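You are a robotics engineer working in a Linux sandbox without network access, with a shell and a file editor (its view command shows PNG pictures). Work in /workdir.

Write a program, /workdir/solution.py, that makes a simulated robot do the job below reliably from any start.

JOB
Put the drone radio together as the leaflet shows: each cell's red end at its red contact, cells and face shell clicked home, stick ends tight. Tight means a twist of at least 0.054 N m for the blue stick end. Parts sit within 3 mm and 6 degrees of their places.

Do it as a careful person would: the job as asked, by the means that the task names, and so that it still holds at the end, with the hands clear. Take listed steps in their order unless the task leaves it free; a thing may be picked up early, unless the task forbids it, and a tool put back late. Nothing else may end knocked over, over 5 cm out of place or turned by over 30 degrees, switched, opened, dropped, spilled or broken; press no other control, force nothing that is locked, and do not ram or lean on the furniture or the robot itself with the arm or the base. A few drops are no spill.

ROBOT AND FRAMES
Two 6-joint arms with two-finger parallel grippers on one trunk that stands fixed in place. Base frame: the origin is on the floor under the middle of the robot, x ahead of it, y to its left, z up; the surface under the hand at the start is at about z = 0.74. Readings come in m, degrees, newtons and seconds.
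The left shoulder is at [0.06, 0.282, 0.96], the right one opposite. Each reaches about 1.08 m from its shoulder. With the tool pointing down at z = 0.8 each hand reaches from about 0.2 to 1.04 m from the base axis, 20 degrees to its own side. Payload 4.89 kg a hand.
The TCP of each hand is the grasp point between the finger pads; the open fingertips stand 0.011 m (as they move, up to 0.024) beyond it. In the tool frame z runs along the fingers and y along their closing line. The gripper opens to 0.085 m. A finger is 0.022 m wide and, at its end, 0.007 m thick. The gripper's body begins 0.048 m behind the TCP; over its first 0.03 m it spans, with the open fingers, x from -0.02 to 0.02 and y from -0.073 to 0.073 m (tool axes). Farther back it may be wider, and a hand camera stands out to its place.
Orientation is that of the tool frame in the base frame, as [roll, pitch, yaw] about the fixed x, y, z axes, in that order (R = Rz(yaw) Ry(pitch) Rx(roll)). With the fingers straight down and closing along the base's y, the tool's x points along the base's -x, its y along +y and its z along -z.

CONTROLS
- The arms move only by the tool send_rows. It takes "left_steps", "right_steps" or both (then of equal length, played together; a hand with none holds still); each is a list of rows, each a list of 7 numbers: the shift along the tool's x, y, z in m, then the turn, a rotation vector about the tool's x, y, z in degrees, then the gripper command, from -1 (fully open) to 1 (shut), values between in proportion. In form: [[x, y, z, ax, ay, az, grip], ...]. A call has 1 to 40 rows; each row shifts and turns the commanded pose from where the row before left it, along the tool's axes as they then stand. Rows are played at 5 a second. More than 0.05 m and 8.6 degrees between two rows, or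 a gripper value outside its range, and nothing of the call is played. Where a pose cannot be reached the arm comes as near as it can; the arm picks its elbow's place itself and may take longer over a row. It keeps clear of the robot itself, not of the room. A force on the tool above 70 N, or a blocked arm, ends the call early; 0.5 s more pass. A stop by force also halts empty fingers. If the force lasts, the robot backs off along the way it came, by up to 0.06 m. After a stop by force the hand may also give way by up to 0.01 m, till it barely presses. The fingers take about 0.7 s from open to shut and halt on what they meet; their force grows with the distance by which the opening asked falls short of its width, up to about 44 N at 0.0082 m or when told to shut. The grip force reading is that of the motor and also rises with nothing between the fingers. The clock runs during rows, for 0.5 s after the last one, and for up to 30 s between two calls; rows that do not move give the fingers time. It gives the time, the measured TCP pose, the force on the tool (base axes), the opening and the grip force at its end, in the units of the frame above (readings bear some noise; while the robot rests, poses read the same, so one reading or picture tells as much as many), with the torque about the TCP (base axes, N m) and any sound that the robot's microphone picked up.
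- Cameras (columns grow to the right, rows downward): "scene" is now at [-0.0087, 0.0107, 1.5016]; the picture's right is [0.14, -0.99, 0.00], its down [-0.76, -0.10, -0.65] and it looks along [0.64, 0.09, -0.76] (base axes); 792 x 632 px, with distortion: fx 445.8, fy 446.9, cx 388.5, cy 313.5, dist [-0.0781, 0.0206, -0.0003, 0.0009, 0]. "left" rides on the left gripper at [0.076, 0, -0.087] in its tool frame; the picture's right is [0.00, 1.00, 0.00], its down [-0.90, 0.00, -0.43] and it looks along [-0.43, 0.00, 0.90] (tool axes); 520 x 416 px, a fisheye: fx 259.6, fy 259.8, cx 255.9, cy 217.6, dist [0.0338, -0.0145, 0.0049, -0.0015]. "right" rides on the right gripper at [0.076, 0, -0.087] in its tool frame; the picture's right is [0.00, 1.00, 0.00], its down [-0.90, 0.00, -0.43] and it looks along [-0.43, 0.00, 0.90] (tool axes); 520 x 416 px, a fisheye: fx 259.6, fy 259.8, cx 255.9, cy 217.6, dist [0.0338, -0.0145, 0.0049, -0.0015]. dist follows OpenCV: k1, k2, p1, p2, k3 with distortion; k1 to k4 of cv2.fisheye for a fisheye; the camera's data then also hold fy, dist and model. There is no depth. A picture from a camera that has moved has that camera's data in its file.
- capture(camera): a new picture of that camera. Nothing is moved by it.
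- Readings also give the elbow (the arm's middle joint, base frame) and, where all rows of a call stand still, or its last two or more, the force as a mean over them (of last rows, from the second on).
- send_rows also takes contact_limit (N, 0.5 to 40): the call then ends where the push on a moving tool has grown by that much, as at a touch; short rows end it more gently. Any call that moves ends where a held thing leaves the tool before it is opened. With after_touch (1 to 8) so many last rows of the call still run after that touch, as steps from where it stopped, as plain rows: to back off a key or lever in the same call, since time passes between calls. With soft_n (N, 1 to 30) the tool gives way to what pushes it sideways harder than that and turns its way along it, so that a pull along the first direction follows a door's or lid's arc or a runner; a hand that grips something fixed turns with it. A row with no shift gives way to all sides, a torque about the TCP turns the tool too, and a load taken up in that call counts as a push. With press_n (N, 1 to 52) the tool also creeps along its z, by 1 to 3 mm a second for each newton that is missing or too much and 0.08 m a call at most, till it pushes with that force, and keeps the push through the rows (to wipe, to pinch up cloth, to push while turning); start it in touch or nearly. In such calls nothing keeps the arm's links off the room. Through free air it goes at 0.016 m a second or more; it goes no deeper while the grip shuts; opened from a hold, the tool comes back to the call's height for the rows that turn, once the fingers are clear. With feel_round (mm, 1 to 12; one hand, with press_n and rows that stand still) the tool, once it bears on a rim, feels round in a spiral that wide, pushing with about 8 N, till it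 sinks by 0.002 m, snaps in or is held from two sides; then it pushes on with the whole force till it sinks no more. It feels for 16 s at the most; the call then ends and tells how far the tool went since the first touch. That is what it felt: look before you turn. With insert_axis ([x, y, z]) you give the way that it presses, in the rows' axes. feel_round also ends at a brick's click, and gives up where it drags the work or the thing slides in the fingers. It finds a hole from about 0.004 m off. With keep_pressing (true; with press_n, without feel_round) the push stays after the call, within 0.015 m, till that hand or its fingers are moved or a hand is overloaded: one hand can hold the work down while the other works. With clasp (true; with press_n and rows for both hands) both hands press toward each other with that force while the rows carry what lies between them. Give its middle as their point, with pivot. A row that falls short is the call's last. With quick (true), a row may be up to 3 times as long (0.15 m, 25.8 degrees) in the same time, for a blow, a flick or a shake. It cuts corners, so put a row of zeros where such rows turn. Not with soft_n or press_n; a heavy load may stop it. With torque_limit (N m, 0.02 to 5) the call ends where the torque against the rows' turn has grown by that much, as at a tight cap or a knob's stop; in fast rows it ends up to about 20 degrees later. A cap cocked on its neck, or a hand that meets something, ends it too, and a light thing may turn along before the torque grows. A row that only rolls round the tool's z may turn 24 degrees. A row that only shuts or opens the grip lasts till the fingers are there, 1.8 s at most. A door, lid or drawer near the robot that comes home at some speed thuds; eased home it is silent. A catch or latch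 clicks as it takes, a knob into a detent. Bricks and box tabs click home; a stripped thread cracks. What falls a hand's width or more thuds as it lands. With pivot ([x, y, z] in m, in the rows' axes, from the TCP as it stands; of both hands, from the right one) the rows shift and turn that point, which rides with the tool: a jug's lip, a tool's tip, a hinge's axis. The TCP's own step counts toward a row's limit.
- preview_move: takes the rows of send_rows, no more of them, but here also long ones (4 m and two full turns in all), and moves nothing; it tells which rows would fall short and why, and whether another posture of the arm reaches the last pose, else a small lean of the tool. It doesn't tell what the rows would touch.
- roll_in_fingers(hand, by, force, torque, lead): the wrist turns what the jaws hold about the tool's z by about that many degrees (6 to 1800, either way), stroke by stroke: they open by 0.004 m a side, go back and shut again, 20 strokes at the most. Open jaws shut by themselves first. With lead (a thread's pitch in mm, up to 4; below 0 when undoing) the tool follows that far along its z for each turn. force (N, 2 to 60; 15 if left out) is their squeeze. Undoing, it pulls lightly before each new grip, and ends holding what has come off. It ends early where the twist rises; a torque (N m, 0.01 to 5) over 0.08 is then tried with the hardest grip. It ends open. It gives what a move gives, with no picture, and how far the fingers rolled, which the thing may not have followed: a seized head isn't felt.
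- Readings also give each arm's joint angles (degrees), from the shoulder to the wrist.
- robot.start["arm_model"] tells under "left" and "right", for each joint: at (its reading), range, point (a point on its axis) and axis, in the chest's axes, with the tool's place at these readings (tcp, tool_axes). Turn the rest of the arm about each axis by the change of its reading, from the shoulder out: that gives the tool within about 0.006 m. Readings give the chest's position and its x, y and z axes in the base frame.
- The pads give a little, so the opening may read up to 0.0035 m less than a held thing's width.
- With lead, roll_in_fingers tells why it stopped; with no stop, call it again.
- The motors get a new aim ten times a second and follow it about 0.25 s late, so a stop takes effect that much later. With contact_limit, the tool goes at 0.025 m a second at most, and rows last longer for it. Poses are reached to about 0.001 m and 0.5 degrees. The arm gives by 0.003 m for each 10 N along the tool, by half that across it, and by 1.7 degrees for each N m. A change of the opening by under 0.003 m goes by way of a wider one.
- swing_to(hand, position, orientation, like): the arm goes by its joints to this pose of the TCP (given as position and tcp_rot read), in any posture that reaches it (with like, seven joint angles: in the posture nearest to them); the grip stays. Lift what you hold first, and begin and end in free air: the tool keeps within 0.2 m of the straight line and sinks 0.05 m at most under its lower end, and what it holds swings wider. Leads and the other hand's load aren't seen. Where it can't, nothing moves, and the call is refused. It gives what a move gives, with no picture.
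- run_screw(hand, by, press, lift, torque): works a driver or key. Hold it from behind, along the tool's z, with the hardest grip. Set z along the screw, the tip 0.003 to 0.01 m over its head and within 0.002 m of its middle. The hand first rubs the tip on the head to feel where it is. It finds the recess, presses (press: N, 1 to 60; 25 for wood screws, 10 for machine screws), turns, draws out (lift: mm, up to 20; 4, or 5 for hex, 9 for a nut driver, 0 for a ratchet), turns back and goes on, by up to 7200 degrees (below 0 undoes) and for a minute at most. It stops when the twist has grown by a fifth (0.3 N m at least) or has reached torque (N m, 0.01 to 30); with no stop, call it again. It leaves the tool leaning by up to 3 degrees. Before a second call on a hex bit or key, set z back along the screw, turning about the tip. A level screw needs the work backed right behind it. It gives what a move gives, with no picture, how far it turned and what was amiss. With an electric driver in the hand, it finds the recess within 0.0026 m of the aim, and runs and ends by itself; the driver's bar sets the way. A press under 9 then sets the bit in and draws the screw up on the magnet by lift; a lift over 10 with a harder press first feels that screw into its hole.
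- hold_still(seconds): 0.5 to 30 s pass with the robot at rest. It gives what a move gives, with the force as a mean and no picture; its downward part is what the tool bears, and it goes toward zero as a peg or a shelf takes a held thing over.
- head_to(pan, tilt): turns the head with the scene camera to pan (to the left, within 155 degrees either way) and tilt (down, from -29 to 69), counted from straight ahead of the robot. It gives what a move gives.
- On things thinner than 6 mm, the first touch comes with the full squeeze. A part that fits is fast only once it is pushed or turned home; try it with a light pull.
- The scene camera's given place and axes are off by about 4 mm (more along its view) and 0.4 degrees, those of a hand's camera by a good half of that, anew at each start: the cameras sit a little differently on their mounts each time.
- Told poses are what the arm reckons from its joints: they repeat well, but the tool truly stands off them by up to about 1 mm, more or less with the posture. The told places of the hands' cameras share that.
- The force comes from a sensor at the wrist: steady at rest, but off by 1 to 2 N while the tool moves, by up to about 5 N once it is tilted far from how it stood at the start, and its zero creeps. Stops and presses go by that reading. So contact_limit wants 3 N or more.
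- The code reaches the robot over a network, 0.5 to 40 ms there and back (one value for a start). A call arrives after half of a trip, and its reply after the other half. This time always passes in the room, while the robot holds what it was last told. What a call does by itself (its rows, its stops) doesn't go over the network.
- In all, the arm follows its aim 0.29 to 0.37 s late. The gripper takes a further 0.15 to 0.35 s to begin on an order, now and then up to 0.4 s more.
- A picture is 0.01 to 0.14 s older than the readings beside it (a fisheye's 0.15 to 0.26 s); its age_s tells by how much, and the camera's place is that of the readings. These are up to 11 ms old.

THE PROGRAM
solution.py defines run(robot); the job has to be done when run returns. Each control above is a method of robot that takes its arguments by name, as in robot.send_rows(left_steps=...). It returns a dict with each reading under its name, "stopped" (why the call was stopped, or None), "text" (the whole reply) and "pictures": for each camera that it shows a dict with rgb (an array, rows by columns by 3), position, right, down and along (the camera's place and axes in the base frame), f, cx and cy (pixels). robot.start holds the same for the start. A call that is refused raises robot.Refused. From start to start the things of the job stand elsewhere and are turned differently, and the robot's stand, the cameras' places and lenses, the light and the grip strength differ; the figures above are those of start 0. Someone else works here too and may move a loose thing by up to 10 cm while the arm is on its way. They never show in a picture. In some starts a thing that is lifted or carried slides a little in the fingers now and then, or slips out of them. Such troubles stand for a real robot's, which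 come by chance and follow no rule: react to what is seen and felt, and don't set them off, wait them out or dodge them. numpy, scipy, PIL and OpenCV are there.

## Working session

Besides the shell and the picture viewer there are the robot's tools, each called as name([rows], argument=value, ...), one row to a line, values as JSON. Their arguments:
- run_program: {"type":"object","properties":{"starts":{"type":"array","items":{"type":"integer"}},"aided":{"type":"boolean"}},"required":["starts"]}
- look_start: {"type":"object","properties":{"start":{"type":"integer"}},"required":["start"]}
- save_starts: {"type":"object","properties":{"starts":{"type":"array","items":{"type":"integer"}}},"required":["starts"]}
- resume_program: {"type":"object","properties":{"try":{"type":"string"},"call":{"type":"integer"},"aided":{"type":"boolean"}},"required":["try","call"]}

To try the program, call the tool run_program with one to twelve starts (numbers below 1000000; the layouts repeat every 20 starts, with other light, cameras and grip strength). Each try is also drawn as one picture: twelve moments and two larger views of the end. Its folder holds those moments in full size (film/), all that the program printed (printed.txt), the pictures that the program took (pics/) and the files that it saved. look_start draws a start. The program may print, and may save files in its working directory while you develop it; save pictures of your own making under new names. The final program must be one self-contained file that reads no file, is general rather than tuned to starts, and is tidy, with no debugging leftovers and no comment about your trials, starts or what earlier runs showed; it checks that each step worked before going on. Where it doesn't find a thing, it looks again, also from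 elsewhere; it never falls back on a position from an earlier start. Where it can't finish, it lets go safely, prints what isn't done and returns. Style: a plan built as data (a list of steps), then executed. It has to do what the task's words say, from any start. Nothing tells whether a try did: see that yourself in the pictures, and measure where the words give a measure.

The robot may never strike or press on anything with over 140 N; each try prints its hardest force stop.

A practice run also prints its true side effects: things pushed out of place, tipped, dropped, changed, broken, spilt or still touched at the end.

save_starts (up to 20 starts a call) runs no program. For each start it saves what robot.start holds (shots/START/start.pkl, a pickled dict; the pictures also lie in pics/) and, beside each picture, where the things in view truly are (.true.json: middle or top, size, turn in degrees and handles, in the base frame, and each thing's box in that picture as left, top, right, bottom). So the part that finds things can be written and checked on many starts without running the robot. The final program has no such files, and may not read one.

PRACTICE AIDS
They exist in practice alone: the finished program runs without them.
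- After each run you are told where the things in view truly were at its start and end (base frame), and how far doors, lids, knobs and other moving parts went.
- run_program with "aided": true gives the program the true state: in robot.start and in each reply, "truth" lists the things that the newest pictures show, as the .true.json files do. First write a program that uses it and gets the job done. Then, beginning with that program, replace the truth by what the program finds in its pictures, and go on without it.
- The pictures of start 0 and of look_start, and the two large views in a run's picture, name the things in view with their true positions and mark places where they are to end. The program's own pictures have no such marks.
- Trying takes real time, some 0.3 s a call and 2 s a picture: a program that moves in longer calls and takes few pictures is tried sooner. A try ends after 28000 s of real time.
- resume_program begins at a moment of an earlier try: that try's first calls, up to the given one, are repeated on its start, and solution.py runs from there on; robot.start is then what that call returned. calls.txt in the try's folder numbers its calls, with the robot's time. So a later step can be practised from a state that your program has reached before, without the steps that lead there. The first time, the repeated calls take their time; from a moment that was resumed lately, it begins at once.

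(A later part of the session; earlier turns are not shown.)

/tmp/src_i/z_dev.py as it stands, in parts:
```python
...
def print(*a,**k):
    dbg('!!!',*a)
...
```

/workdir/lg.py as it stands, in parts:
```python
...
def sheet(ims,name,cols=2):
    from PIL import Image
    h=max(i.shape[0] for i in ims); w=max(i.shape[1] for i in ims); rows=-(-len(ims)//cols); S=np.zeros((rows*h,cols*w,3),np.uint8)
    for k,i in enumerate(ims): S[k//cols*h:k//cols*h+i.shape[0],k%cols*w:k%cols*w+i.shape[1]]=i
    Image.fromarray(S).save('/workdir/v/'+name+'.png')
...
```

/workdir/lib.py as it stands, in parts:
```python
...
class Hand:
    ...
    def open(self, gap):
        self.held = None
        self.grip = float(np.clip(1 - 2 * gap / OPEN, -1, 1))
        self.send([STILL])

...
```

run_program(starts=[400,401,402,403,404,405,406,407,408,409])

```text
start 400: the program ran to its end; ended at 730 s after 281 calls; force stops 0; side effects: none; picture: runs/034_start400/film.png
truly, at the start (base frame, m): radio back shell middle [0.662, 0.094, 0.751], turned -177.0 degrees; stick gimbal middle [0.682, -0.222, 0.762], turned 78.0 degrees; stick gimbal middle [0.704, -0.019, 0.762], turned -87.0 degrees; lithium cell middle [0.517, 0.072, 0.757], turned 82.0 degrees; lithium cell middle [0.596, -0.032, 0.749], turned -73.0 degrees; radio face shell middle [0.624, 0.272, 0.757], turned -5.0 degrees; blue stick end middle [0.664, -0.076, 0.749], turned -37.0 degrees; blue stick end middle [0.742, -0.082, 0.749], turned -132.0 degrees; yellow plug middle [0.675, -0.33, 0.746], turned -180.0 degrees; red plug middle [0.62, -0.272, 0.746], turned -180.0 degrees; blue plug middle [0.565, -0.317, 0.746], turned -180.0 degrees; peg block middle [0.67, -0.135, 0.747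], turned -90.0 degrees; green plug middle [0.51, -0.28, 0.746], turned -180.0 degrees; purple spacer middle [0.638, 0.511, 0.763], turned -90.0 degrees; purple spacer middle [0.688, 0.511, 0.763], turned -90.0 degrees; purple spacer middle [0.588, 0.511, 0.763], turned -90.0 degrees
truly, at the end (base frame, m): radio back shell middle [0.664, 0.095, 0.751], turned -178.0 degrees; stick gimbal middle [0.712, 0.085, 0.766], turned 92.0 degrees; stick gimbal middle [0.616, 0.081, 0.766], turned -89.0 degrees; radio face shell middle [0.663, 0.105, 0.771], turned -178.0 degrees; blue stick end middle [0.616, 0.081, 0.79], turned -32.0 degrees; blue stick end middle [0.712, 0.085, 0.79], turned -127.0 degrees; purple spacer middle [0.588, 0.511, 0.763], turned -90.0 degrees; brass thumb nut middle [0.588, 0.559, 0.753], turned -90.0 degrees; orange motor arm middle [0.583, 0.674, 0.757], turned -90.0 degrees; purple spacer middle [0.638, 0.511, 0.763], turned -90.0 degrees; brass thumb nut middle [0.638, 0.559, 0.753], turned -90.0 degrees; green plug middle [0.51, -0.28, 0.746], turned -180.0 degrees; blue plug middle [0.565, -0.317, 0.746], turned -180.0 degrees
mount the right cell: the cell slipped out of the fingers
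The radio is together.

start 401: the program ran to its end; ended at 665 s after 254 calls; force stops 0; side effects: none; picture: runs/034_start401/film.png
truly, at the start (base frame, m): radio back shell middle [0.617, 0.103, 0.751], turned -93.0 degrees; stick gimbal middle [0.452, -0.012, 0.762], turned 36.0 degrees; stick gimbal middle [0.58, -0.025, 0.762], turned 177.0 degrees; lithium cell middle [0.419, 0.191, 0.749], turned 88.0 degrees; lithium cell middle [0.435, 0.073, 0.751], turned -170.0 degrees; radio face shell middle [0.59, 0.363, 0.757], turned 148.0 degrees; blue stick end middle [0.735, 0.158, 0.749], turned -25.0 degrees; blue stick end middle [0.689, -0.105, 0.749], turned 179.0 degrees; red plug middle [0.57, -0.222, 0.746], turned 180.0 degrees; peg block middle [0.62, -0.085, 0.747], turned -90.0 degrees; green plug middle [0.46, -0.23, 0.746], turned 180.0 degrees; blue plug middle [0.515, -0.267, 0.746], turned 180.0 degrees; yellow plug middle [0.625, -0.28, 0.746], turned 180.0 degrees; cell rest middle [0.473, 0.135, 0.749], turned -85.0 degrees; purple spacer middle [0.538, 0.561, 0.763], turned -90.0 degrees; purple spacer middle [0.588, 0.561, 0.763], turned -90.0 degrees
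truly, at the end (base frame, m): radio back shell middle [0.617, 0.103, 0.751], turned -94.0 degrees; stick gimbal middle [0.625, 0.054, 0.766], turned -5.0 degrees; stick gimbal middle [0.632, 0.15, 0.766], turned 175.0 degrees; radio face shell middle [0.606, 0.103, 0.771], turned -94.0 degrees; blue stick end middle [0.625, 0.054, 0.79], turned -17.0 degrees; blue stick end middle [0.632, 0.15, 0.79], turned -179.0 degrees; purple spacer middle [0.538, 0.561, 0.763], turned -90.0 degrees; brass thumb nut middle [0.538, 0.609, 0.753], turned -90.0 degrees; purple spacer middle [0.588, 0.561, 0.763], turned -90.0 degrees; brass thumb nut middle [0.588, 0.609, 0.753], turned -90.0 degrees; orange motor arm middle [0.533, 0.724, 0.757], turned -90.0 degrees; purple spacer middle [0.638, 0.561, 0.763], turned -90.0 degrees; brass thumb nut middle [0.638, 0.609, 0.753], turned -90.0 degrees; peg board middle [0.638, 0.585, 0.747], turned -90.0 degrees; silver motor arm middle [0.598, 0.724, 0.757], turned -90.0 degrees
The radio is together.

start 402: the program ran to its end; ended at 729 s after 285 calls; force stops 0; side effects: none; picture: runs/034_start402/film.png
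truly, at the start (base frame, m): radio back shell middle [0.668, 0.097, 0.751], turned -104.0 degrees; stick gimbal middle [0.517, -0.169, 0.762], turned 140.0 degrees; stick gimbal middle [0.54, -0.022, 0.762], turned 74.0 degrees; lithium cell middle [0.495, 0.238, 0.751], turned 177.0 degrees; lithium cell middle [0.478, -0.013, 0.749], turned 87.0 degrees; radio face shell middle [0.631, 0.301, 0.757], turned -2.0 degrees; blue stick end middle [0.607, -0.213, 0.749], turned 62.0 degrees; blue stick end middle [0.782, -0.136, 0.749], turned 36.0 degrees; blue plug middle [0.515, -0.267, 0.746], turned 180.0 degrees; red plug middle [0.57, -0.222, 0.746], turned 180.0 degrees; yellow plug middle [0.625, -0.28, 0.746], turned 180.0 degrees; green plug middle [0.46, -0.23, 0.746], turned 180.0 degrees; cell rest middle [0.475, 0.178, 0.749], turned -71.0 degrees; peg block middle [0.62, -0.085, 0.747], turned -90.0 degrees; purple spacer middle [0.588, 0.561, 0.763], turned -90.0 degrees; purple spacer middle [0.638, 0.561, 0.763], turned -90.0 degrees
truly, at the end (base frame, m): radio back shell middle [0.668, 0.099, 0.751], turned -105.0 degrees; stick gimbal middle [0.666, 0.05, 0.766], turned 164.0 degrees; stick gimbal middle [0.692, 0.143, 0.766], turned 73.0 degrees; radio face shell middle [0.658, 0.102, 0.771], turned -105.0 degrees; blue stick end middle [0.692, 0.143, 0.79], turned 61.0 degrees; blue stick end middle [0.666, 0.05, 0.79], turned 35.0 degrees; purple spacer middle [0.538, 0.561, 0.763], turned -90.0 degrees; brass thumb nut middle [0.538, 0.609, 0.753], turned -90.0 degrees; purple spacer middle [0.588, 0.561, 0.763], turned -90.0 degrees; brass thumb nut middle [0.588, 0.609, 0.753], turned -90.0 degrees; orange motor arm middle [0.533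, 0.724, 0.757], turned -90.0 degrees; purple spacer middle [0.638, 0.561, 0.763], turned -90.0 degrees; brass thumb nut middle [0.638, 0.609, 0.753], turned -90.0 degrees; peg board middle [0.638, 0.585, 0.747], turned -90.0 degrees
mount the left cell: the cell slipped out of the fingers
The radio is together.

start 403: the program ran to its end; ended at 880 s after 355 calls; force stops 0; side effects: none; picture: runs/034_start403/film.png
truly, at the start (base frame, m): radio back shell middle [0.701, 0.036, 0.751], turned -65.0 degrees; stick gimbal middle [0.557, -0.154, 0.762], turned -48.0 degrees; stick gimbal middle [0.863, -0.214, 0.762], turned 35.0 degrees; lithium cell middle [0.53, 0.243, 0.749], turned 16.0 degrees; lithium cell middle [0.509, -0.026, 0.751], turned -14.0 degrees; radio face shell middle [0.716, 0.283, 0.757], turned -73.0 degrees; blue stick end middle [0.669, -0.137, 0.749], turned 3.0 degrees; blue stick end middle [0.735, -0.121, 0.749], turned -105.0 degrees; green plug middle [0.51, -0.33, 0.746], turned -180.0 degrees; blue plug middle [0.565, -0.367, 0.746], turned -180.0 degrees; red plug middle [0.62, -0.322, 0.746], turned -180.0 degrees; cell rest middle [0.536, 0.019, 0.749], turned -86.0 degrees; yellow plug middle [0.675, -0.38, 0.746], turned -180.0 degrees; peg block middle [0.67, -0.185, 0.747], turned -90.0 degrees; purple spacer middle [0.588, 0.461, 0.763], turned -90.0 degrees; purple spacer middle [0.638, 0.461, 0.763], turned -90.0 degrees
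truly, at the end (base frame, m): radio back shell middle [0.69, 0.038, 0.751], turned -68.0 degrees; stick gimbal middle [0.683, 0.087, 0.766], turned -69.0 degrees; stick gimbal middle [0.718, -0.002, 0.766], turned 20.0 degrees; radio face shell middle [0.68, 0.034, 0.771], turned -68.0 degrees; blue stick end middle [0.718, -0.002, 0.79], turned -1.0 degrees; blue stick end middle [0.683, 0.087, 0.79], turned -31.0 degrees; purple spacer middle [0.588, 0.461, 0.763], turned -90.0 degrees; brass thumb nut middle [0.588, 0.509, 0.753], turned -90.0 degrees; orange motor arm middle [0.583, 0.624, 0.757], turned -90.0 degrees; green plug middle [0.51, -0.33, 0.746], turned -180.0 degrees; blue plug middle [0.565, -0.367, 0.746], turned -180.0 degrees; purple spacer middle [0.638, 0.461, 0.763], turned -90.0 degrees; brass thumb nut middle [0.638, 0.509, 0.753], turned -90.0 degrees
mount the right stick end: it is not home
mount the right stick end: the stick end has to be taken afresh
mount the left stick end: the stick end has to be taken afresh
mount the left stick end: the stick end has to be taken afresh
The radio is together.

start 404: the program ran to its end; ended at 678 s after 255 calls; force stops 0; side effects: none; picture: runs/034_start404/film.png
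truly, at the start (base frame, m): radio back shell middle [0.723, 0.15, 0.751], turned -67.0 degrees; stick gimbal middle [0.588, 0.033, 0.762], turned -93.0 degrees; stick gimbal middle [0.726, -0.14, 0.762], turned 170.0 degrees; lithium cell middle [0.522, 0.398, 0.749], turned -94.0 degrees; lithium cell middle [0.512, 0.125, 0.751], turned -7.0 degrees; radio face shell middle [0.667, 0.379, 0.757], turned -118.0 degrees; blue stick end middle [0.537, -0.071, 0.749], turned -32.0 degrees; blue stick end middle [0.707, -0.01, 0.749], turned -124.0 degrees; yellow plug middle [0.675, -0.23, 0.746], turned 180.0 degrees; red plug middle [0.62, -0.172, 0.746], turned 180.0 degrees; blue plug middle [0.565, -0.217, 0.746], turned 180.0 degrees; green plug middle [0.51, -0.18, 0.746], turned 180.0 degrees; peg block middle [0.67, -0.035, 0.747], turned -90.0 degrees; cell rest middle [0.563, 0.171, 0.749], turned -108.0 degrees; purple spacer middle [0.638, 0.611, 0.763], turned -90.0 degrees; purple spacer middle [0.688, 0.611, 0.763], turned -90.0 degrees
truly, at the end (base frame, m): radio back shell middle [0.726, 0.146, 0.751], turned -67.0 degrees; stick gimbal middle [0.718, 0.195, 0.766], turned -68.0 degrees; stick gimbal middle [0.755, 0.106, 0.766], turned -158.0 degrees; radio face shell middle [0.716, 0.142, 0.771], turned -67.0 degrees; blue stick end middle [0.718, 0.195, 0.79], turned -35.0 degrees; blue stick end middle [0.755, 0.106, 0.79], turned -124.0 degrees; purple spacer middle [0.588, 0.611, 0.763], turned -90.0 degrees; brass thumb nut middle [0.588, 0.659, 0.753], turned -90.0 degrees; purple spacer middle [0.638, 0.611, 0.763], turned -90.0 degrees
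The radio is together.

start 405: the program ran to its end; ended at 648 s after 251 calls; force stops 0; side effects: none; picture: runs/034_start405/film.png
truly, at the start (base frame, m): radio back shell middle [0.624, 0.055, 0.751], turned -117.0 degrees; stick gimbal middle [0.694, -0.179, 0.762], turned -12.0 degrees; stick gimbal middle [0.476, -0.161, 0.762], turned 177.0 degrees; lithium cell middle [0.412, 0.261, 0.749], turned 176.0 degrees; lithium cell middle [0.466, -0.059, 0.749], turned -57.0 degrees; radio face shell middle [0.577, 0.359, 0.757], turned 101.0 degrees; blue stick end middle [0.589, -0.153, 0.759], turned 63.0 degrees; blue stick end middle [0.674, -0.125, 0.749], turned 30.0 degrees; yellow plug middle [0.575, -0.33, 0.746], turned -180.0 degrees; red plug middle [0.52, -0.272, 0.746], turned -180.0 degrees; blue plug middle [0.465, -0.317, 0.746], turned -180.0 degrees; green plug middle [0.41, -0.28, 0.746], turned -180.0 degrees; peg block middle [0.554, -0.148, 0.747], turned -83.0 degrees; radio leaflet middle [0.865, 0.072, 0.873], turned -85.0 degrees; cell rest middle [0.435, 0.08, 0.749], turned -90.0 degrees; wiring chart middle [0.89, -0.5, 0.923], turned -90.0 degrees
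truly, at the end (base frame, m): radio back shell middle [0.625, 0.055, 0.751], turned -117.0 degrees; stick gimbal middle [0.657, 0.093, 0.766], turned -28.0 degrees; stick gimbal middle [0.613, 0.007, 0.766], turned 152.0 degrees; radio face shell middle [0.615, 0.06, 0.771], turned -117.0 degrees; blue stick end middle [0.657, 0.093, 0.79], turned 71.0 degrees; blue stick end middle [0.613, 0.007, 0.79], turned 32.0 degrees; purple spacer middle [0.488, 0.511, 0.763], turned -90.0 degrees; brass thumb nut middle [0.488, 0.559, 0.753], turned -90.0 degrees; purple spacer middle [0.538, 0.511, 0.763], turned -90.0 degrees; brass thumb nut middle [0.538, 0.559, 0.753], turned -90.0 degrees; orange motor arm middle [0.483, 0.674, 0.757], turned -90.0 degrees; purple spacer middle [0.588, 0.511, 0.763], turned -90.0 degrees; brass thumb nut middle [0.588, 0.559, 0.753], turned -90.0 degrees; silver motor arm middle [0.548, 0.674, 0.757], turned -90.0 degrees; blue plug middle [0.465, -0.317, 0.746], turned -180.0 degrees; peg board middle [0.588, 0.535, 0.747], turned -90.0 degrees
The radio is together.

start 406: the program ran to its end; ended at 715 s after 280 calls; force stops 0; side effects: none; picture: runs/034_start406/film.png
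truly, at the start (base frame, m): radio back shell middle [0.729, 0.092, 0.751], turned 8.0 degrees; stick gimbal middle [0.547, -0.089, 0.762], turned -13.0 degrees; stick gimbal middle [0.759, -0.032, 0.762], turned -179.0 degrees; lithium cell middle [0.561, 0.2, 0.749], turned -48.0 degrees; lithium cell middle [0.548, -0.008, 0.757], turned -90.0 degrees; radio face shell middle [0.748, 0.368, 0.757], turned 76.0 degrees; blue stick end middle [0.647, -0.058, 0.749], turned -101.0 degrees; blue stick end middle [0.617, -0.136, 0.749], turned -79.0 degrees; red plug middle [0.67, -0.272, 0.746], turned 180.0 degrees; green plug middle [0.56, -0.28, 0.746], turned 180.0 degrees; blue plug middle [0.615, -0.317, 0.746], turned 180.0 degrees; yellow plug middle [0.725, -0.33, 0.746], turned 180.0 degrees; peg block middle [0.72, -0.135, 0.747], turned -90.0 degrees; cell rest middle [0.547, 0.044, 0.749], turned -90.0 degrees; purple spacer middle [0.638, 0.511, 0.763], turned -90.0 degrees; purple spacer middle [0.688, 0.511, 0.763], turned -90.0 degrees
truly, at the end (base frame, m): radio back shell middle [0.732, 0.086, 0.751], turned 9.0 degrees; stick gimbal middle [0.683, 0.09, 0.766], turned 8.0 degrees; stick gimbal middle [0.778, 0.105, 0.766], turned -172.0 degrees; radio face shell middle [0.734, 0.076, 0.771], turned 9.0 degrees; blue stick end middle [0.778, 0.105, 0.79], turned -108.0 degrees; blue stick end middle [0.683, 0.09, 0.79], turned -68.0 degrees; purple spacer middle [0.638, 0.511, 0.763], turned -90.0 degrees; brass thumb nut middle [0.638, 0.559, 0.753], turned -90.0 degrees
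mount the right cell: it is not home
mount the left stick end: the fingers missed the stick end
The radio is together.

start 407: the program ran to its end; ended at 675 s after 252 calls; force stops 0; side effects: none; picture: runs/034_start407/film.png
truly, at the start (base frame, m): radio back shell middle [0.579, 0.168, 0.751], turned -94.0 degrees; stick gimbal middle [0.425, -0.01, 0.762], turned -31.0 degrees; stick gimbal middle [0.42, -0.157, 0.762], turned 13.0 degrees; lithium cell middle [0.423, 0.291, 0.749], turned -89.0 degrees; lithium cell middle [0.414, 0.066, 0.751], turned -177.0 degrees; radio face shell middle [0.599, 0.419, 0.757], turned 79.0 degrees; blue stick end middle [0.537, 0.051, 0.749], turned -145.0 degrees; blue stick end middle [0.538, -0.045, 0.749], turned 34.0 degrees; peg block middle [0.57, -0.085, 0.747], turned -90.0 degrees; red plug middle [0.52, -0.222, 0.746], turned 180.0 degrees; yellow plug middle [0.575, -0.28, 0.746], turned 180.0 degrees; blue plug middle [0.465, -0.267, 0.746], turned 180.0 degrees; green plug middle [0.41, -0.23, 0.746], turned 180.0 degrees; purple spacer middle [0.538, 0.561, 0.763], turned -90.0 degrees; purple spacer middle [0.588, 0.561, 0.763], turned -90.0 degrees; purple spacer middle [0.488, 0.561, 0.763], turned -90.0 degrees
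truly, at the end (base frame, m): radio back shell middle [0.577, 0.168, 0.751], turned -94.0 degrees; stick gimbal middle [0.592, 0.215, 0.766], turned -5.0 degrees; stick gimbal middle [0.585, 0.119, 0.766], turned -5.0 degrees; radio face shell middle [0.567, 0.168, 0.771], turned -94.0 degrees; blue stick end middle [0.585, 0.119, 0.79], turned -147.0 degrees; blue stick end middle [0.592, 0.215, 0.79], turned 32.0 degrees; purple spacer middle [0.488, 0.561, 0.763], turned -90.0 degrees; brass thumb nut middle [0.488, 0.609, 0.753], turned -90.0 degrees; purple spacer middle [0.538, 0.561, 0.763], turned -90.0 degrees; brass thumb nut middle [0.538, 0.609, 0.753], turned -90.0 degrees; orange motor arm middle [0.483, 0.724, 0.757], turned -90.0 degrees; purple spacer middle [0.588, 0.561, 0.763], turned -90.0 degrees; brass thumb nut middle [0.588, 0.609, 0.753], turned -90.0 degrees; peg board middle [0.588, 0.585, 0.747], turned -90.0 degrees; silver motor arm middle [0.548, 0.724, 0.757], turned -90.0 degrees; purple spacer middle [0.638, 0.561, 0.763], turned -90.0 degrees
The radio is together.

start 408: the program ran to its end; ended at 661 s after 252 calls; force stops 0; side effects: none; picture: runs/034_start408/film.png
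truly, at the start (base frame, m): radio back shell middle [0.612, 0.104, 0.751], turned -85.0 degrees; stick gimbal middle [0.612, -0.203, 0.762], turned -30.0 degrees; stick gimbal middle [0.506, -0.195, 0.762], turned -74.0 degrees; lithium cell middle [0.455, 0.085, 0.757], turned 72.0 degrees; lithium cell middle [0.46, -0.038, 0.749], turned 79.0 degrees; radio face shell middle [0.542, 0.372, 0.757], turned -122.0 degrees; blue stick end middle [0.641, -0.055, 0.749], turned -178.0 degrees; blue stick end middle [0.584, -0.088, 0.749], turned 169.0 degrees; yellow plug middle [0.575, -0.33, 0.746], turned 180.0 degrees; red plug middle [0.52, -0.272, 0.746], turned 180.0 degrees; blue plug middle [0.465, -0.317, 0.746], turned 180.0 degrees; peg block middle [0.57, -0.135, 0.747], turned -90.0 degrees; green plug middle [0.41, -0.28, 0.746], turned 180.0 degrees; cell rest middle [0.439, 0.036, 0.749], turned -108.0 degrees; wiring chart middle [0.89, -0.5, 0.923], turned -90.0 degrees; radio leaflet middle [0.843, 0.081, 0.873], turned -102.0 degrees
truly, at the end (base frame, m): radio back shell middle [0.611, 0.101, 0.751], turned -86.0 degrees; stick gimbal middle [0.619, 0.15, 0.766], turned 3.0 degrees; stick gimbal middle [0.626, 0.054, 0.766], turned -87.0 degrees; radio face shell middle [0.601, 0.101, 0.771], turned -86.0 degrees; blue stick end middle [0.626, 0.054, 0.79], turned -171.0 degrees; blue stick end middle [0.619, 0.15, 0.79], turned 175.0 degrees; purple spacer middle [0.488, 0.511, 0.763], turned -90.0 degrees; brass thumb nut middle [0.488, 0.559, 0.753], turned -90.0 degrees; purple spacer middle [0.538, 0.511, 0.763], turned -90.0 degrees; brass thumb nut middle [0.538, 0.559, 0.753], turned -90.0 degrees; orange motor arm middle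 [0.483, 0.674, 0.757], turned -90.0 degrees; purple spacer middle [0.588, 0.511, 0.763], turned -90.0 degrees; brass thumb nut middle [0.588, 0.559, 0.753], turned -90.0 degrees; silver motor arm middle [0.548, 0.674, 0.757], turned -90.0 degrees; blue plug middle [0.465, -0.317, 0.746], turned 180.0 degrees; peg board middle [0.588, 0.535, 0.747], turned -90.0 degrees
The radio is together.

start 409: the program ran to its end; ended at 709 s after 274 calls; force stops 0; side effects: none; picture: runs/034_start409/film.png
truly, at the start (base frame, m): radio back shell middle [0.617, 0.132, 0.751], turned -101.0 degrees; stick gimbal middle [0.623, -0.135, 0.762], turned -160.0 degrees; stick gimbal middle [0.721, -0.018, 0.762], turned 99.0 degrees; lithium cell middle [0.449, 0.224, 0.751], turned 41.0 degrees; lithium cell middle [0.467, -0.001, 0.749], turned -151.0 degrees; radio face shell middle [0.601, 0.395, 0.757], turned 123.0 degrees; blue stick end middle [0.629, 0.005, 0.749], turned 174.0 degrees; blue stick end middle [0.668, -0.076, 0.749], turned 21.0 degrees; yellow plug middle [0.625, -0.23, 0.746], turned 180.0 degrees; red plug middle [0.57, -0.172, 0.746], turned 180.0 degrees; blue plug middle [0.515, -0.217, 0.746], turned 180.0 degrees; peg block middle [0.62, -0.035, 0.747], turned -90.0 degrees; purple spacer middle [0.688, 0.611, 0.763], turned -90.0 degrees; green plug middle [0.46, -0.18, 0.746], turned 180.0 degrees; purple spacer middle [0.638, 0.611, 0.763], turned -90.0 degrees; purple spacer middle [0.588, 0.611, 0.763], turned -90.0 degrees
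truly, at the end (base frame, m): radio back shell middle [0.619, 0.134, 0.751], turned -101.0 degrees; stick gimbal middle [0.621, 0.085, 0.766], turned 168.0 degrees; stick gimbal middle [0.64, 0.179, 0.766], turned 168.0 degrees; radio face shell middle [0.609, 0.136, 0.771], turned -101.0 degrees; blue stick end middle [0.621, 0.085, 0.79], turned -177.0 degrees; blue stick end middle [0.64, 0.179, 0.79], turned 28.0 degrees; purple spacer middle [0.538, 0.611, 0.763], turned -90.0 degrees; brass thumb nut middle [0.538, 0.659, 0.753], turned -90.0 degrees; purple spacer middle [0.588, 0.611, 0.763], turned -90.0 degrees; brass thumb nut middle [0.588, 0.659, 0.753], turned -90.0 degrees; purple spacer middle [0.638, 0.611, 0.763], turned -90.0 degrees; orange motor arm middle [0.533, 0.774, 0.757], turned -90.0 degrees
mount the left gimbal: the gimbal slipped out of the fingers
The radio is together.
```

```bash
cd /workdir && ls runs/034_start403 runs/034_start403/pics | head -24; cat runs/034_start403/pics/$(ls runs/034_start403/pics | grep json | sed -n 12p) | head -c 600; echo; sed -n '1,3p;150,175p' runs/034_start403/calls.txt | tr '\n' ';'
```

```text
runs/034_start403:
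calls.txt
film
film.png
pics
printed.txt
solution.py

runs/034_start403/pics:
000_left.json
000_left.png
000_right.json
000_right.png
000_scene.json
000_scene.png
004_left.json
004_left.png
006_left.json
006_left.png
009_left.json
009_left.png
011_left.json
011_left.png
014_left.json
{"position": [0.5833, 0.0704, 0.9624], "right": [0.0065, 1.0, 0.0043], "down": [0.9041, -0.0077, 0.4272], "along": [0.4273, 0.0012, -0.9042], "f": 259.6, "cx": 255.9, "cy": 217.6, "fy": 259.8, "dist": [0.0338, -0.0145, 0.0049, -0.0015], "model": "fisheye", "age_s": 0.237}
1 3.1 s send_rows;2 5.9 s send_rows;3 5.9 s capture;150 309.3 s capture;151 311.2 s send_rows;152 311.2 s capture;153 316.3 s send_rows;154 316.3 s capture;155 318.4 s send_rows;156 318.4 s capture;157 321.0 s send_rows;158 321.0 s capture;159 322.7 s send_rows;160 324.4 s send_rows;161 327.6 s send_rows;162 328.8 s send_rows;163 332.3 s send_rows;164 332.3 s capture;165 334.9 s send_rows;166 334.9 s capture;167 337.5 s send_rows;168 339.0 s send_rows;169 340.7 s send_rows;170 354.9 s send_rows;171 356.3 s send_rows;172 358.4 s send_rows;173 360.2 s send_rows;174 362.4 s send_rows;175 362.5 s capture;
```

View /workdir/runs/034_start403/film.png

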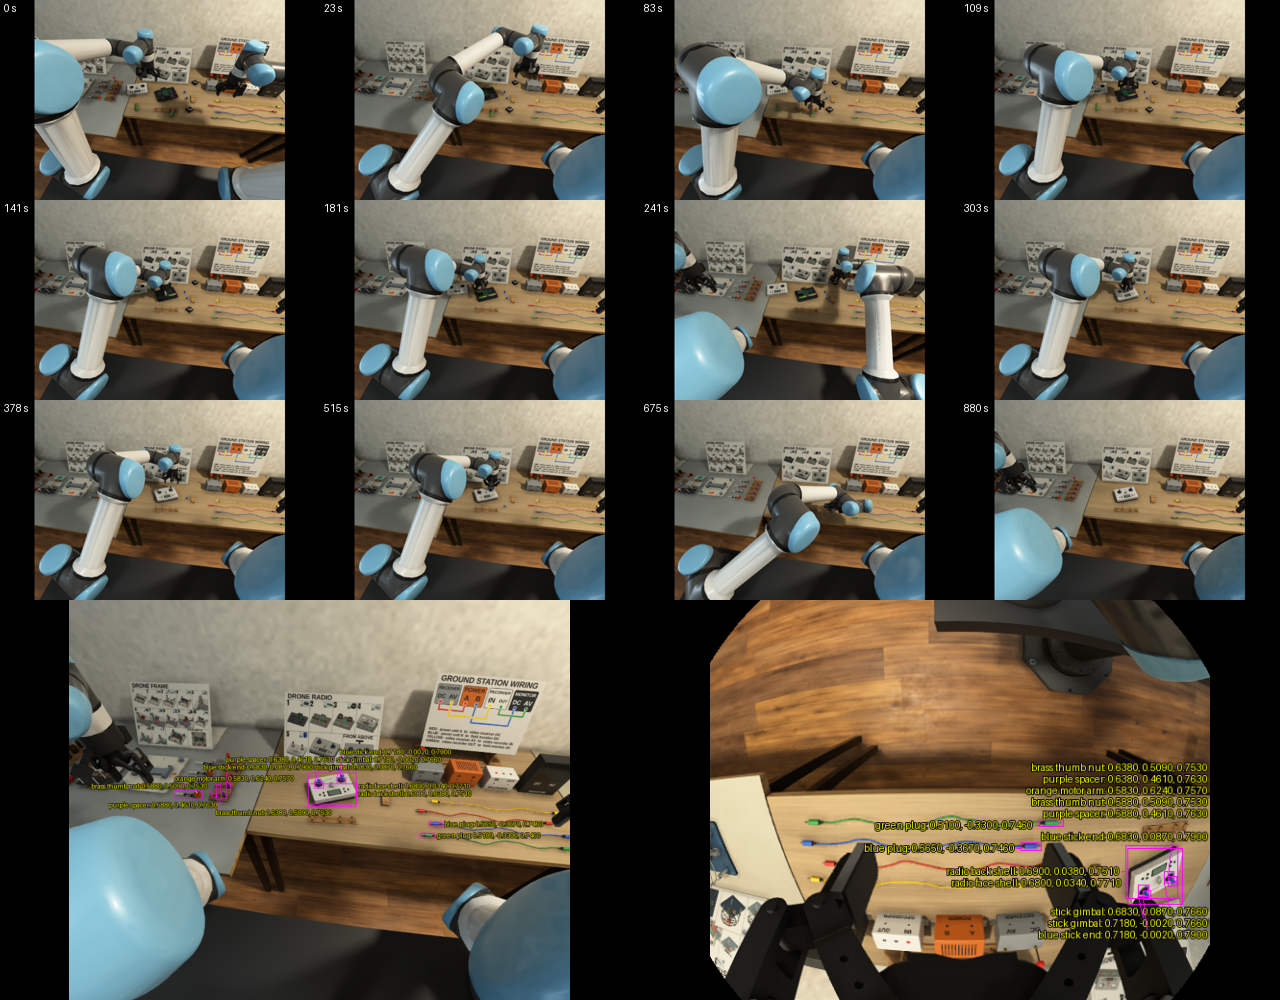

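```bash
cd /workdir && ls runs/034_start403/pics | grep png | awk -F_ '$1>150 && $1<200' | tr '\n' ' '; echo; n=$(grep -n 'it is not home' runs/030_start244/out.txt | head -1 | cut -d: -f1); sed -n "$((n-36)),$((n))p" runs/030_start244/out.txt | grep -v 'move<travel' | sed 's/\(^   T\).*\(shell\[[^ ]* \).*\( k end.*\)/\1 \2\3/' | cut -c1-330
```

```text
152_right.png 154_right.png 158_left.png 160_left.png 162_left.png 169_left.png 171_left.png 179_left.png 181_left.png 183_left.png 185_left.png 188_left.png 194_left.png 196_left.png 
   grasp [705.7, -11.0, 769.4] [-180.0, 0.0, 180.0] h-0 [14.  26.   8.5]
#146 capture left look<look_from<pick
   T  shell[724,148,751]y-66t0 gimbal[715,197,766]y-67t0 gimbal[753,108,766]y-156t0 m cell[670,168,757]y-66t1 m cell[702,95,757]y-66t12  shell[714,144,771]y-66t0 ck end[537,-71,749]y-32t0 ck end[707,-10,749]y-124t0
   fit rate end 1 [705.9, -11.1, 741.2] [-0.0, -0.0, -0.0] d [0.2, -0.1, -0.0] 0.0deg q1.00
#147 t265 open<pick<mount [1] l p[705.8,-11.5,834.6] r[-180.0,0.2,180.0] F[-0.2,0.25,0.38] Tz0.0 g26.0/0 
#148 t267 move<pick<mount [5] l p[706.1,-11.2,818.7] r[179.6,-0.4,180.0] F[0.02,0.25,0.03] Tz0.0 g26.0/0 
#149 t270 feel<pick<mount [12,4] l p[705.4,-11.9,774.9] r[179.6,-0.4,180.0] F[-0.5,0.2,1.4] Tz-0.02 g26.0/0 stopped in row 11 (left hand): TOUCH
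#150 t271 move<pick<mount [5] l p[705.3,-11.8,776.0] r[179.6,-0.4,180.0] F[-0.31,0.15,0.07] Tz-0.01 g26.0/0 
#151 t272 open<shut<pick [1] l p[705.2,-11.8,776.2] r[179.6,-0.4,180.0] F[-0.22,0.32,0.45] Tz-0.01 g14.3/41 
#153 capture left look<look_from<bring
   T  shell[724,148,751]y-66t0 gimbal[715,197,766]y-67t0 gimbal[753,108,766]y-156t0 m cell[670,168,757]y-66t1 m cell[702,95,757]y-66t12  shell[714,144,771]y-66t0 ck end[537,-71,749]y-32t0 ck end[754,109,813]y-130t2
   held 0.92 [0.1, -0.2, 0.2] [-0.0, 0.8, 0.1]
   fit measure_radio back 1 [714.3, 143.1, 740.0] [-66.2, -0.1, -0.0] d [-0.1, -0.2, -0.0] 0.0deg q1.00
#155 capture left look<look_from<bring
   T  shell[724,148,751]y-66t0 gimbal[715,197,766]y-67t0 gimbal[753,108,766]y-156t0 m cell[670,168,757]y-66t1 m cell[702,95,757]y-66t12  shell[714,144,771]y-66t0 ck end[537,-71,749]y-32t0 ck end[755,108,804]y-130t2
   held 0.95 [0.2, 0.1, 0.3] [-0.0, -0.3, 0.1]
   fit measure_radio back 1 [714.3, 143.3, 740.0] [-66.2, -0.1, -0.0] d [0.0, 0.1, -0.0] 0.0deg q0.99
#156 t280 move<insert<mount [5] l p[754.0,108.1,827.5] r[179.7,0.1,173.7] F[-0.15,0.14,0.41] Tz-0.02 g14.3/42 
#157 t281 feel<insert<mount [11,5] l p[754.0,108.2,824.7] r[179.7,0.1,173.7] F[-0.4,0.1,2.0] Tz-0.01 g14.3/42 stopped in row 5 (left hand): TOUCH
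#158 t283 insert<mount<carry_out [5,8] l p[754.4,108.0,824.6] r[179.7,0.2,173.7] F[-1.28,0.74,6.85] Tz-0.02 g14.3/41 
#159 t300 insert<mount<carry_out [5,8,3] l p[755.4,105.0,814.3] r[179.5,0.4,172.8] F[-0.04,0.1,7.53] Tz-0.03 g13.9/42 the left tool went since the first touch: [0.0011,-0.0029,-0.0107] | stopped in row 5 (left hand): it sank and bears again,or is held from two sides; the commanded pose is now the measured one
#160 t302 open<let_go<release [1] l p[755.4,105.0,814.2] r[179.5,0.4,172.8] F[-0.07,0.27,0.38] Tz-0.02 g22.3/0 
#161 t304 move<let_go<release [7] l p[755.4,105.1,844.3] r[179.5,0.4,172.8] F[-0.42,0.35,-0.24] Tz-0.03 g22.3/0 
#162 t306 open<let_go<release [1] l p[755.4,105.1,844.3] r[179.5,0.4,172.8] F[-0.53,0.24,-0.33] Tz-0.02 g85.3/0 
#164 capture left look<look_from<look_twice
   T  shell[716,149,751]y-68t0 gimbal[709,198,766]y-68t0 gimbal[745,109,766]y-158t0 m cell[663,170,757]y-68t1 m cell[693,96,757]y-68t11  shell[707,145,771]y-68t0 ck end[537,-71,749]y-32t0 ck end[766,100,781]y-109t89
#166 capture left look<look_from<look_twice
   T  shell[716,149,751]y-68t0 gimbal[709,198,766]y-68t0 gimbal[745,109,766]y-158t0 m cell[663,170,757]y-68t1 m cell[693,96,757]y-68t11  shell[707,145,771]y-68t0 ck end[537,-71,749]y-32t0 ck end[766,100,781]y-109t89
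   fit measure_radio back 2 [706.6, 144.2, 740.0] [-67.7, -0.1, -0.0] d [-7.7, 0.9, -0.0] 1.5deg q0.88
   fit rate end 2 [747.3, 105.9, 784.8] [-67.7, 0.6, 2.6] d [2.2, -2.3, 1.2] 2.8deg q0.13
   >>> right stick end 0.05 [2.9 1.2 1.2] 2.8
   !!! mount the right stick end: it is not home
```

```bash
cd /workdir && python - <<'E'
from lg import *
from PIL import Image
d='runs/034_start403/pics/'
ims=[np.array(Image.open(d+f'{i}_left.png').convert('RGB')) for i in (158,160,162,169,171,179)]
sheet(ims,'a',3)
E
grep -h 'fit rate end 2' runs/029*/out.txt runs/030*/out.txt | grep 'q1.00\|q0.9' | awk '{gsub(/[\[\],]/,""); if($7<746 && $7>735) print $7}' | sort -n | uniq -c | tr '\n' ' ' | sed 's/  */ /g'
```

```text
 2 738.7 2 738.8 2 738.9 4 739.0 2 739.1 2 739.4 2 739.5 6 739.6 8 739.7 2 739.8 5 739.9 5 740.0 6 740.1 4 740.2 4 740.3 3 740.4 5 740.5 4 740.6 4 740.7 2 740.8 5 740.9 3 741.0 2 741.2 4 741.3 1 741.4 2 741.5 1 741.6 2 741.8 1 742.1 1 742.2 
```

View /workdir/v/a.png

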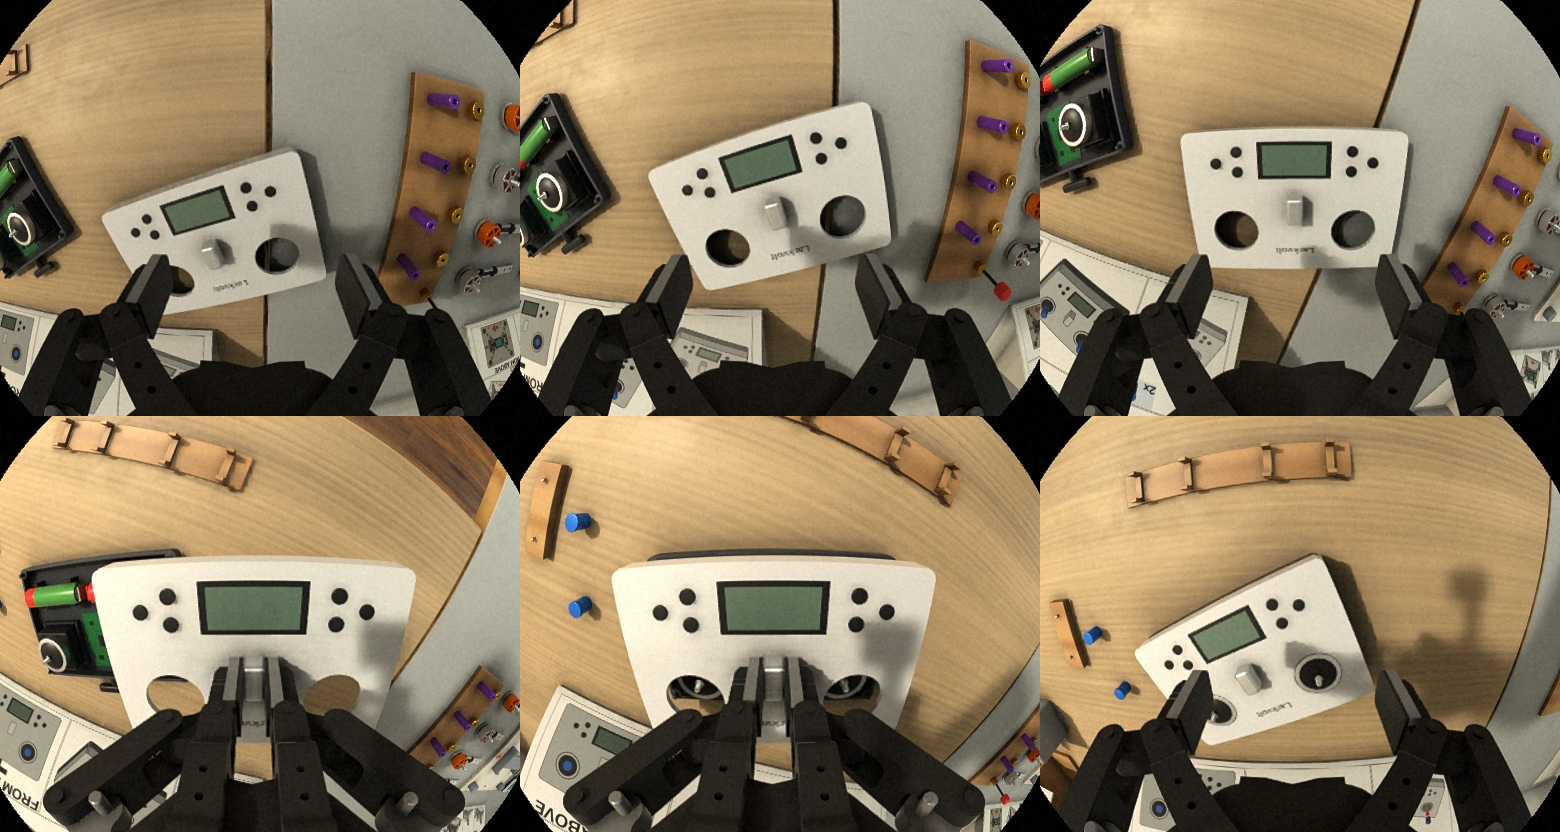

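```bash
cd /workdir && ls runs/034_start403/pics | grep png | awk -F_ '$1>180 && $1<240' | tr '\n' ' '; python - <<'E'
from lg import *
from PIL import Image
import glob
d='runs/034_start403/pics/'
fs=[f for f in sorted(glob.glob(d+'*_left.png')) if 184<int(f.split('/')[-1][:3])<215][:8]
ims=[cv2.resize(np.array(Image.open(f).convert('RGB'))[150:380,140:370],None,fx=1.7,fy=1.7,interpolation=cv2.INTER_CUBIC) for f in fs]
print([f[-12:] for f in fs]); sheet(ims,'a',4)
E
cat > /tmp/ins.py <<'E'
import re,sys,glob,numpy as np
n=0
for d in sorted(sum([glob.glob(f'/workdir/runs/{p}*') for p in sys.argv[1:]],[])):
    L=open(d+'/out.txt').read().split('\n')
    for i,l in enumerate(L):
        if 'feel<insert' in l and re.search(r'\[\d+,5\] [lr] p',l):
            n+=1; nxt=[x for x in L[i+1:i+3] if ' insert<mount' in x]
            res=next((x for x in L[i:i+25] if '>>>' in x),'')
            T=[x for x in L[:i] if x.startswith('   T')][-1]
            E=[np.array(eval(a)) for a in re.findall(r'end(\[.*?\])',T)]; G=[np.array(eval(a)) for a in re.findall(r'gimbal(\[.*?\])',T)]
            e=max(E,key=lambda e:e[2]); g=min(G,key=lambda g:np.linalg.norm((g-e)[:2]))
            if nxt: print(d[-12:],len(nxt),(e-g)[:2],re.findall(r'touch: (\[.*?\])',nxt[-1]),res[7:])
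print(n)
E
python /tmp/ins.py 026 027 028 029 030 033
```

```text
181_left.png 183_left.png 185_left.png 188_left.png 194_left.png 196_left.png 207_left.png 209_left.png 211_left.png 213_left.png 215_left.png 218_left.png 220_left.png 222_left.png 234_left.png 236_left.png 238_left.png ['185_left.png', '188_left.png', '194_left.png', '196_left.png', '207_left.png', '209_left.png', '211_left.png', '213_left.png']
026_start203 1 [1 0] [] second stick end 0.96 [ 0.3 -0.2  0.1] 1.1
026_start205 1 [ 0 -1] [] second stick end 0.87 [-0.2 -0.  -0.3] 1.0
026_start206 1 [1 0] [] first stick end 0.93 [-1.7 -0.1  1.3] 2.8
026_start206 2 [0 0] ['[-0.0018,0.0016,-0.0049]'] second stick end 0.97 [ 0.4 -0.1 -0.4] 1.2
026_start207 1 [1 0] [] first stick end 0.99 [-0.2 -0.1  0.7] 1.7
026_start207 1 [1 0] [] second stick end 0.99 [ 0.2 -0.6  0.8] 1.5
026_start208 2 [2 0] ['[-0.0017,0.0024,-0.0052]'] second stick end 0.9 [ 0.3 -0.4  0. ] 2.3
026_start209 1 [1 0] [] first stick end 0.98 [-0.2 -0.1 -0.5] 2.1
026_start209 1 [0 1] [] second stick end 0.96 [-0.  -0.1 -0.3] 2.1
026_start211 2 [2 0] ['[-0.0011,0.0006,-0.0052]'] first stick end 0.82 [-1.3 -0.1  1.1] 2.6
027_start207 1 [ 0 -1] [] first stick end 0.99 [-0.4  0.   0.2] 1.1
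027_start212 1 [1 0] [] first stick end 0.98 [-0.1  0.  -0.1] 0.6
027_start214 2 [0 0] ['[-0.0022,0.0001,-0.005]'] first stick end 0.99 [-0.3 -0.   0. ] 0.6
027_start215 1 [0 0] [] first stick end 0.95 [-0.1 -0.   0.5] 1.8
027_start215 2 [0 0] ['[-0.0017,-0.0004,-0.0049]'] second stick end 0.96 [ 0.2 -0.3 -0.2] 0.7
027_start218 2 [0 0] ['[-0.0021,0.0003,-0.0049]'] first stick end 0.99 [-0.6  0.   0.4] 1.2
027_start218 2 [1 0] ['[-0.0036,-0.0013,-0.005]'] second stick end 0.99 [ 0.3 -1.1  0.8] 0.4
028_start207 1 [0 0] [] right stick end 0.99 [-0.1 -0.1  0.7] 1.4
028_start207 2 [0 0] ['[-0.0004,0.0,-0.0055]'] left stick end 0.99 [-0.4  0.5 -0.5] 1.4
028_start213 2 [1 0] ['[0.0006,-0.0009,-0.0062]'] left stick end 0.98 [ 0.3 -0.5  0.6] 1.0
028_start217 1 [0 1] [] left stick end 0.98 [ 0.3 -0.3  0.4] 1.8
028_start219 1 [1 0] [] right stick end 0.98 [ 0.1  0.1 -0.4] 2.1
028_start219 2 [ 0 -1] ['[0.0002,-0.0011,-0.0056]'] left stick end 0.91 [ 0.5 -0.5  0. ] 1.6
028_start220 1 [0 0] [] left stick end 0.97 [-0.1  0.  -0.2] 2.6
028_start221 1 [1 0] [] left stick end 0.98 [ 0.2  0.1 -0.4] 1.0
028_start223 2 [ 1 -1] ['[-0.003,0.0008,-0.0053]'] right stick end 0.97 [-0.7 -0.7  0.1] 1.9
028_start223 1 [0 1] [] left stick end 0.95 [ 0.4  0.2 -0.1] 0.6
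028_start224 2 [0 0] ['[-0.0024,0.0003,-0.005]'] right stick end 0.98 [-0.2  0.5  0.1] 1.6
029_start225 1 [0 0] [] right stick end 0.94 [ 0.2 -0.   0.2] 1.4
029_start225 1 [0 1] [] left stick end 0.99 [-0.   0.2 -0.1] 1.3
029_start226 2 [1 0] ['[-0.0006,0.0011,-0.0049]'] right stick end 0.93 [-1.1  0.1  0.8] 2.3
029_start227 1 [0 1] [] right stick end 0.98 [ 0.   0.2 -0.5] 1.8
029_start227 1 [0 0] [] left stick end 0.9 [ 0.3 -0.6  0.1] 1.8
029_start228 2 [0 0] ['[-0.0024,0.0021,-0.0049]'] right stick end 0.99 [-0.4 -0.3 -0.6] 1.6
029_start228 2 [0 1] ['[-0.0026,0.0004,-0.0051]'] left stick end 0.98 [ 0.3 -0.9  1.2] 1.5
029_start232 2 [1 1] ['[-0.0028,0.0011,-0.0048]'] right stick end 0.99 [-0.1  0.   0.2] 0.9
029_start233 1 [ 0 -1] [] right stick end 0.99 [0.2 0.2 0.2] 1.3
029_start234 2 [ 2 -1] ['[-0.0028,-0.0026,-0.0055]'] right stick end 0.93 [ 0.  -0.2  0.3] 1.9
029_start236 1 [1 0] [] left stick end 0.99 [-0.2 -0.3 -0.6] 2.1
029_start238 1 [1 0] [] right stick end 0.99 [0.2 0.  0.3] 1.3
029_start239 2 [0 0] ['[-0.0018,0.0008,-0.0049]'] right stick end 0.99 [ 0.1 -0.3 -0.1] 1.1
029_start239 2 [1 0] ['[-0.0014,-0.0017,-0.005]'] left stick end 0.98 [ 0.3 -0.7  0.4] 1.6
030_start230 1 [1 0] [] right stick end 0.98 [ 0.  -0.5  0.6] 0.9
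030_start231 2 [0 0] ['[-0.0025,0.0013,-0.0056]'] right stick end 0.99 [-0.1  0.5 -0.1] 1.0
030_start240 1 [0 0] [] left stick end 0.99 [0.2 0.1 0.4] 1.3
030_start241 1 [ 0 -1] [] right stick end 0.97 [ 0.2  0.8 -1.2] 0.9
030_start241 2 [1 1] ['[-0.0012,0.0,-0.005]'] left stick end 0.96 [ 0.4 -0.5  0.5] 0.8
030_start242 2 [1 1] ['[0.0003,0.0018,-0.0056]'] right stick end 0.99 [0.1 0.1 0. ] 1.4
030_start242 2 [1 0] ['[-0.0009,0.0021,-0.005]'] left stick end 0.96 [-0.1 -0.4  0.2] 1.5
030_start243 1 [1 1] [] right stick end 0.98 [-0.4 -0.5  1.1] 1.0
030_start243 1 [0 0] [] left stick end 0.96 [ 0.3  0.6 -1. ] 1.4
030_start244 2 [2 0] ['[0.0011,-0.0029,-0.0107]'] right stick end 0.05 [2.9 1.2 1.2] 2.8
030_start244 1 [0 0] [] right stick end 0.97 [ 0.4  0.3 -0.9] 2.2
030_start246 2 [-1  0] ['[-0.0019,0.0014,-0.005]'] right stick end 0.98 [ 0.3  0.2 -0.5] 1.3
030_start251 2 [ 1 -1] ['[-0.0024,-0.0008,-0.0049]'] right stick end 0.98 [-0.6 -0.2 -0.2] 1.3
030_start257 1 [1 1] [] right stick end 0.93 [ 0.  -0.1 -0.2] 2.0
033_start300 1 [1 1] [] right stick end 0.98 [-0.3 -0.  -0.7] 1.3
033_start300 2 [1 0] ['[-0.0019,0.0009,-0.005]'] left stick end 0.96 [ 0.2  0.1 -0.3] 1.4
033_start301 1 [0 0] [] right stick end 0.98 [-0.1 -0.8  1.4] 0.9
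033_start301 2 [1 0] ['[-0.0023,0.001,-0.0049]'] left stick end 0.97 [-0.  -0.4  0.5] 1.6
033_start303 2 [ 1 -1] ['[-0.0021,0.0003,-0.005]'] right stick end 0.99 [-0.1  0.3 -0.5] 1.0
033_start308 1 [1 0] [] left stick end 0.98 [ 0.  -0.2  0.2] 1.0
033_start312 1 [0 0] [] right stick end 0.95 [-0.2  0.3 -0.3] 1.8
033_start314 2 [1 1] ['[-0.0029,0.0016,-0.0048]'] right stick end 0.98 [ 0.3 -0.4 -0.5] 0.9
033_start318 2 [2 1] ['[0.0,0.0002,-0.0062]'] right stick end 0.97 [ 0.2 -0.1 -0.2] 1.4
033_start318 2 [0 0] ['[0.001,-0.0008,-0.0061]'] left stick end 0.96 [ 0.3 -0.4  0.2] 1.6
125
```

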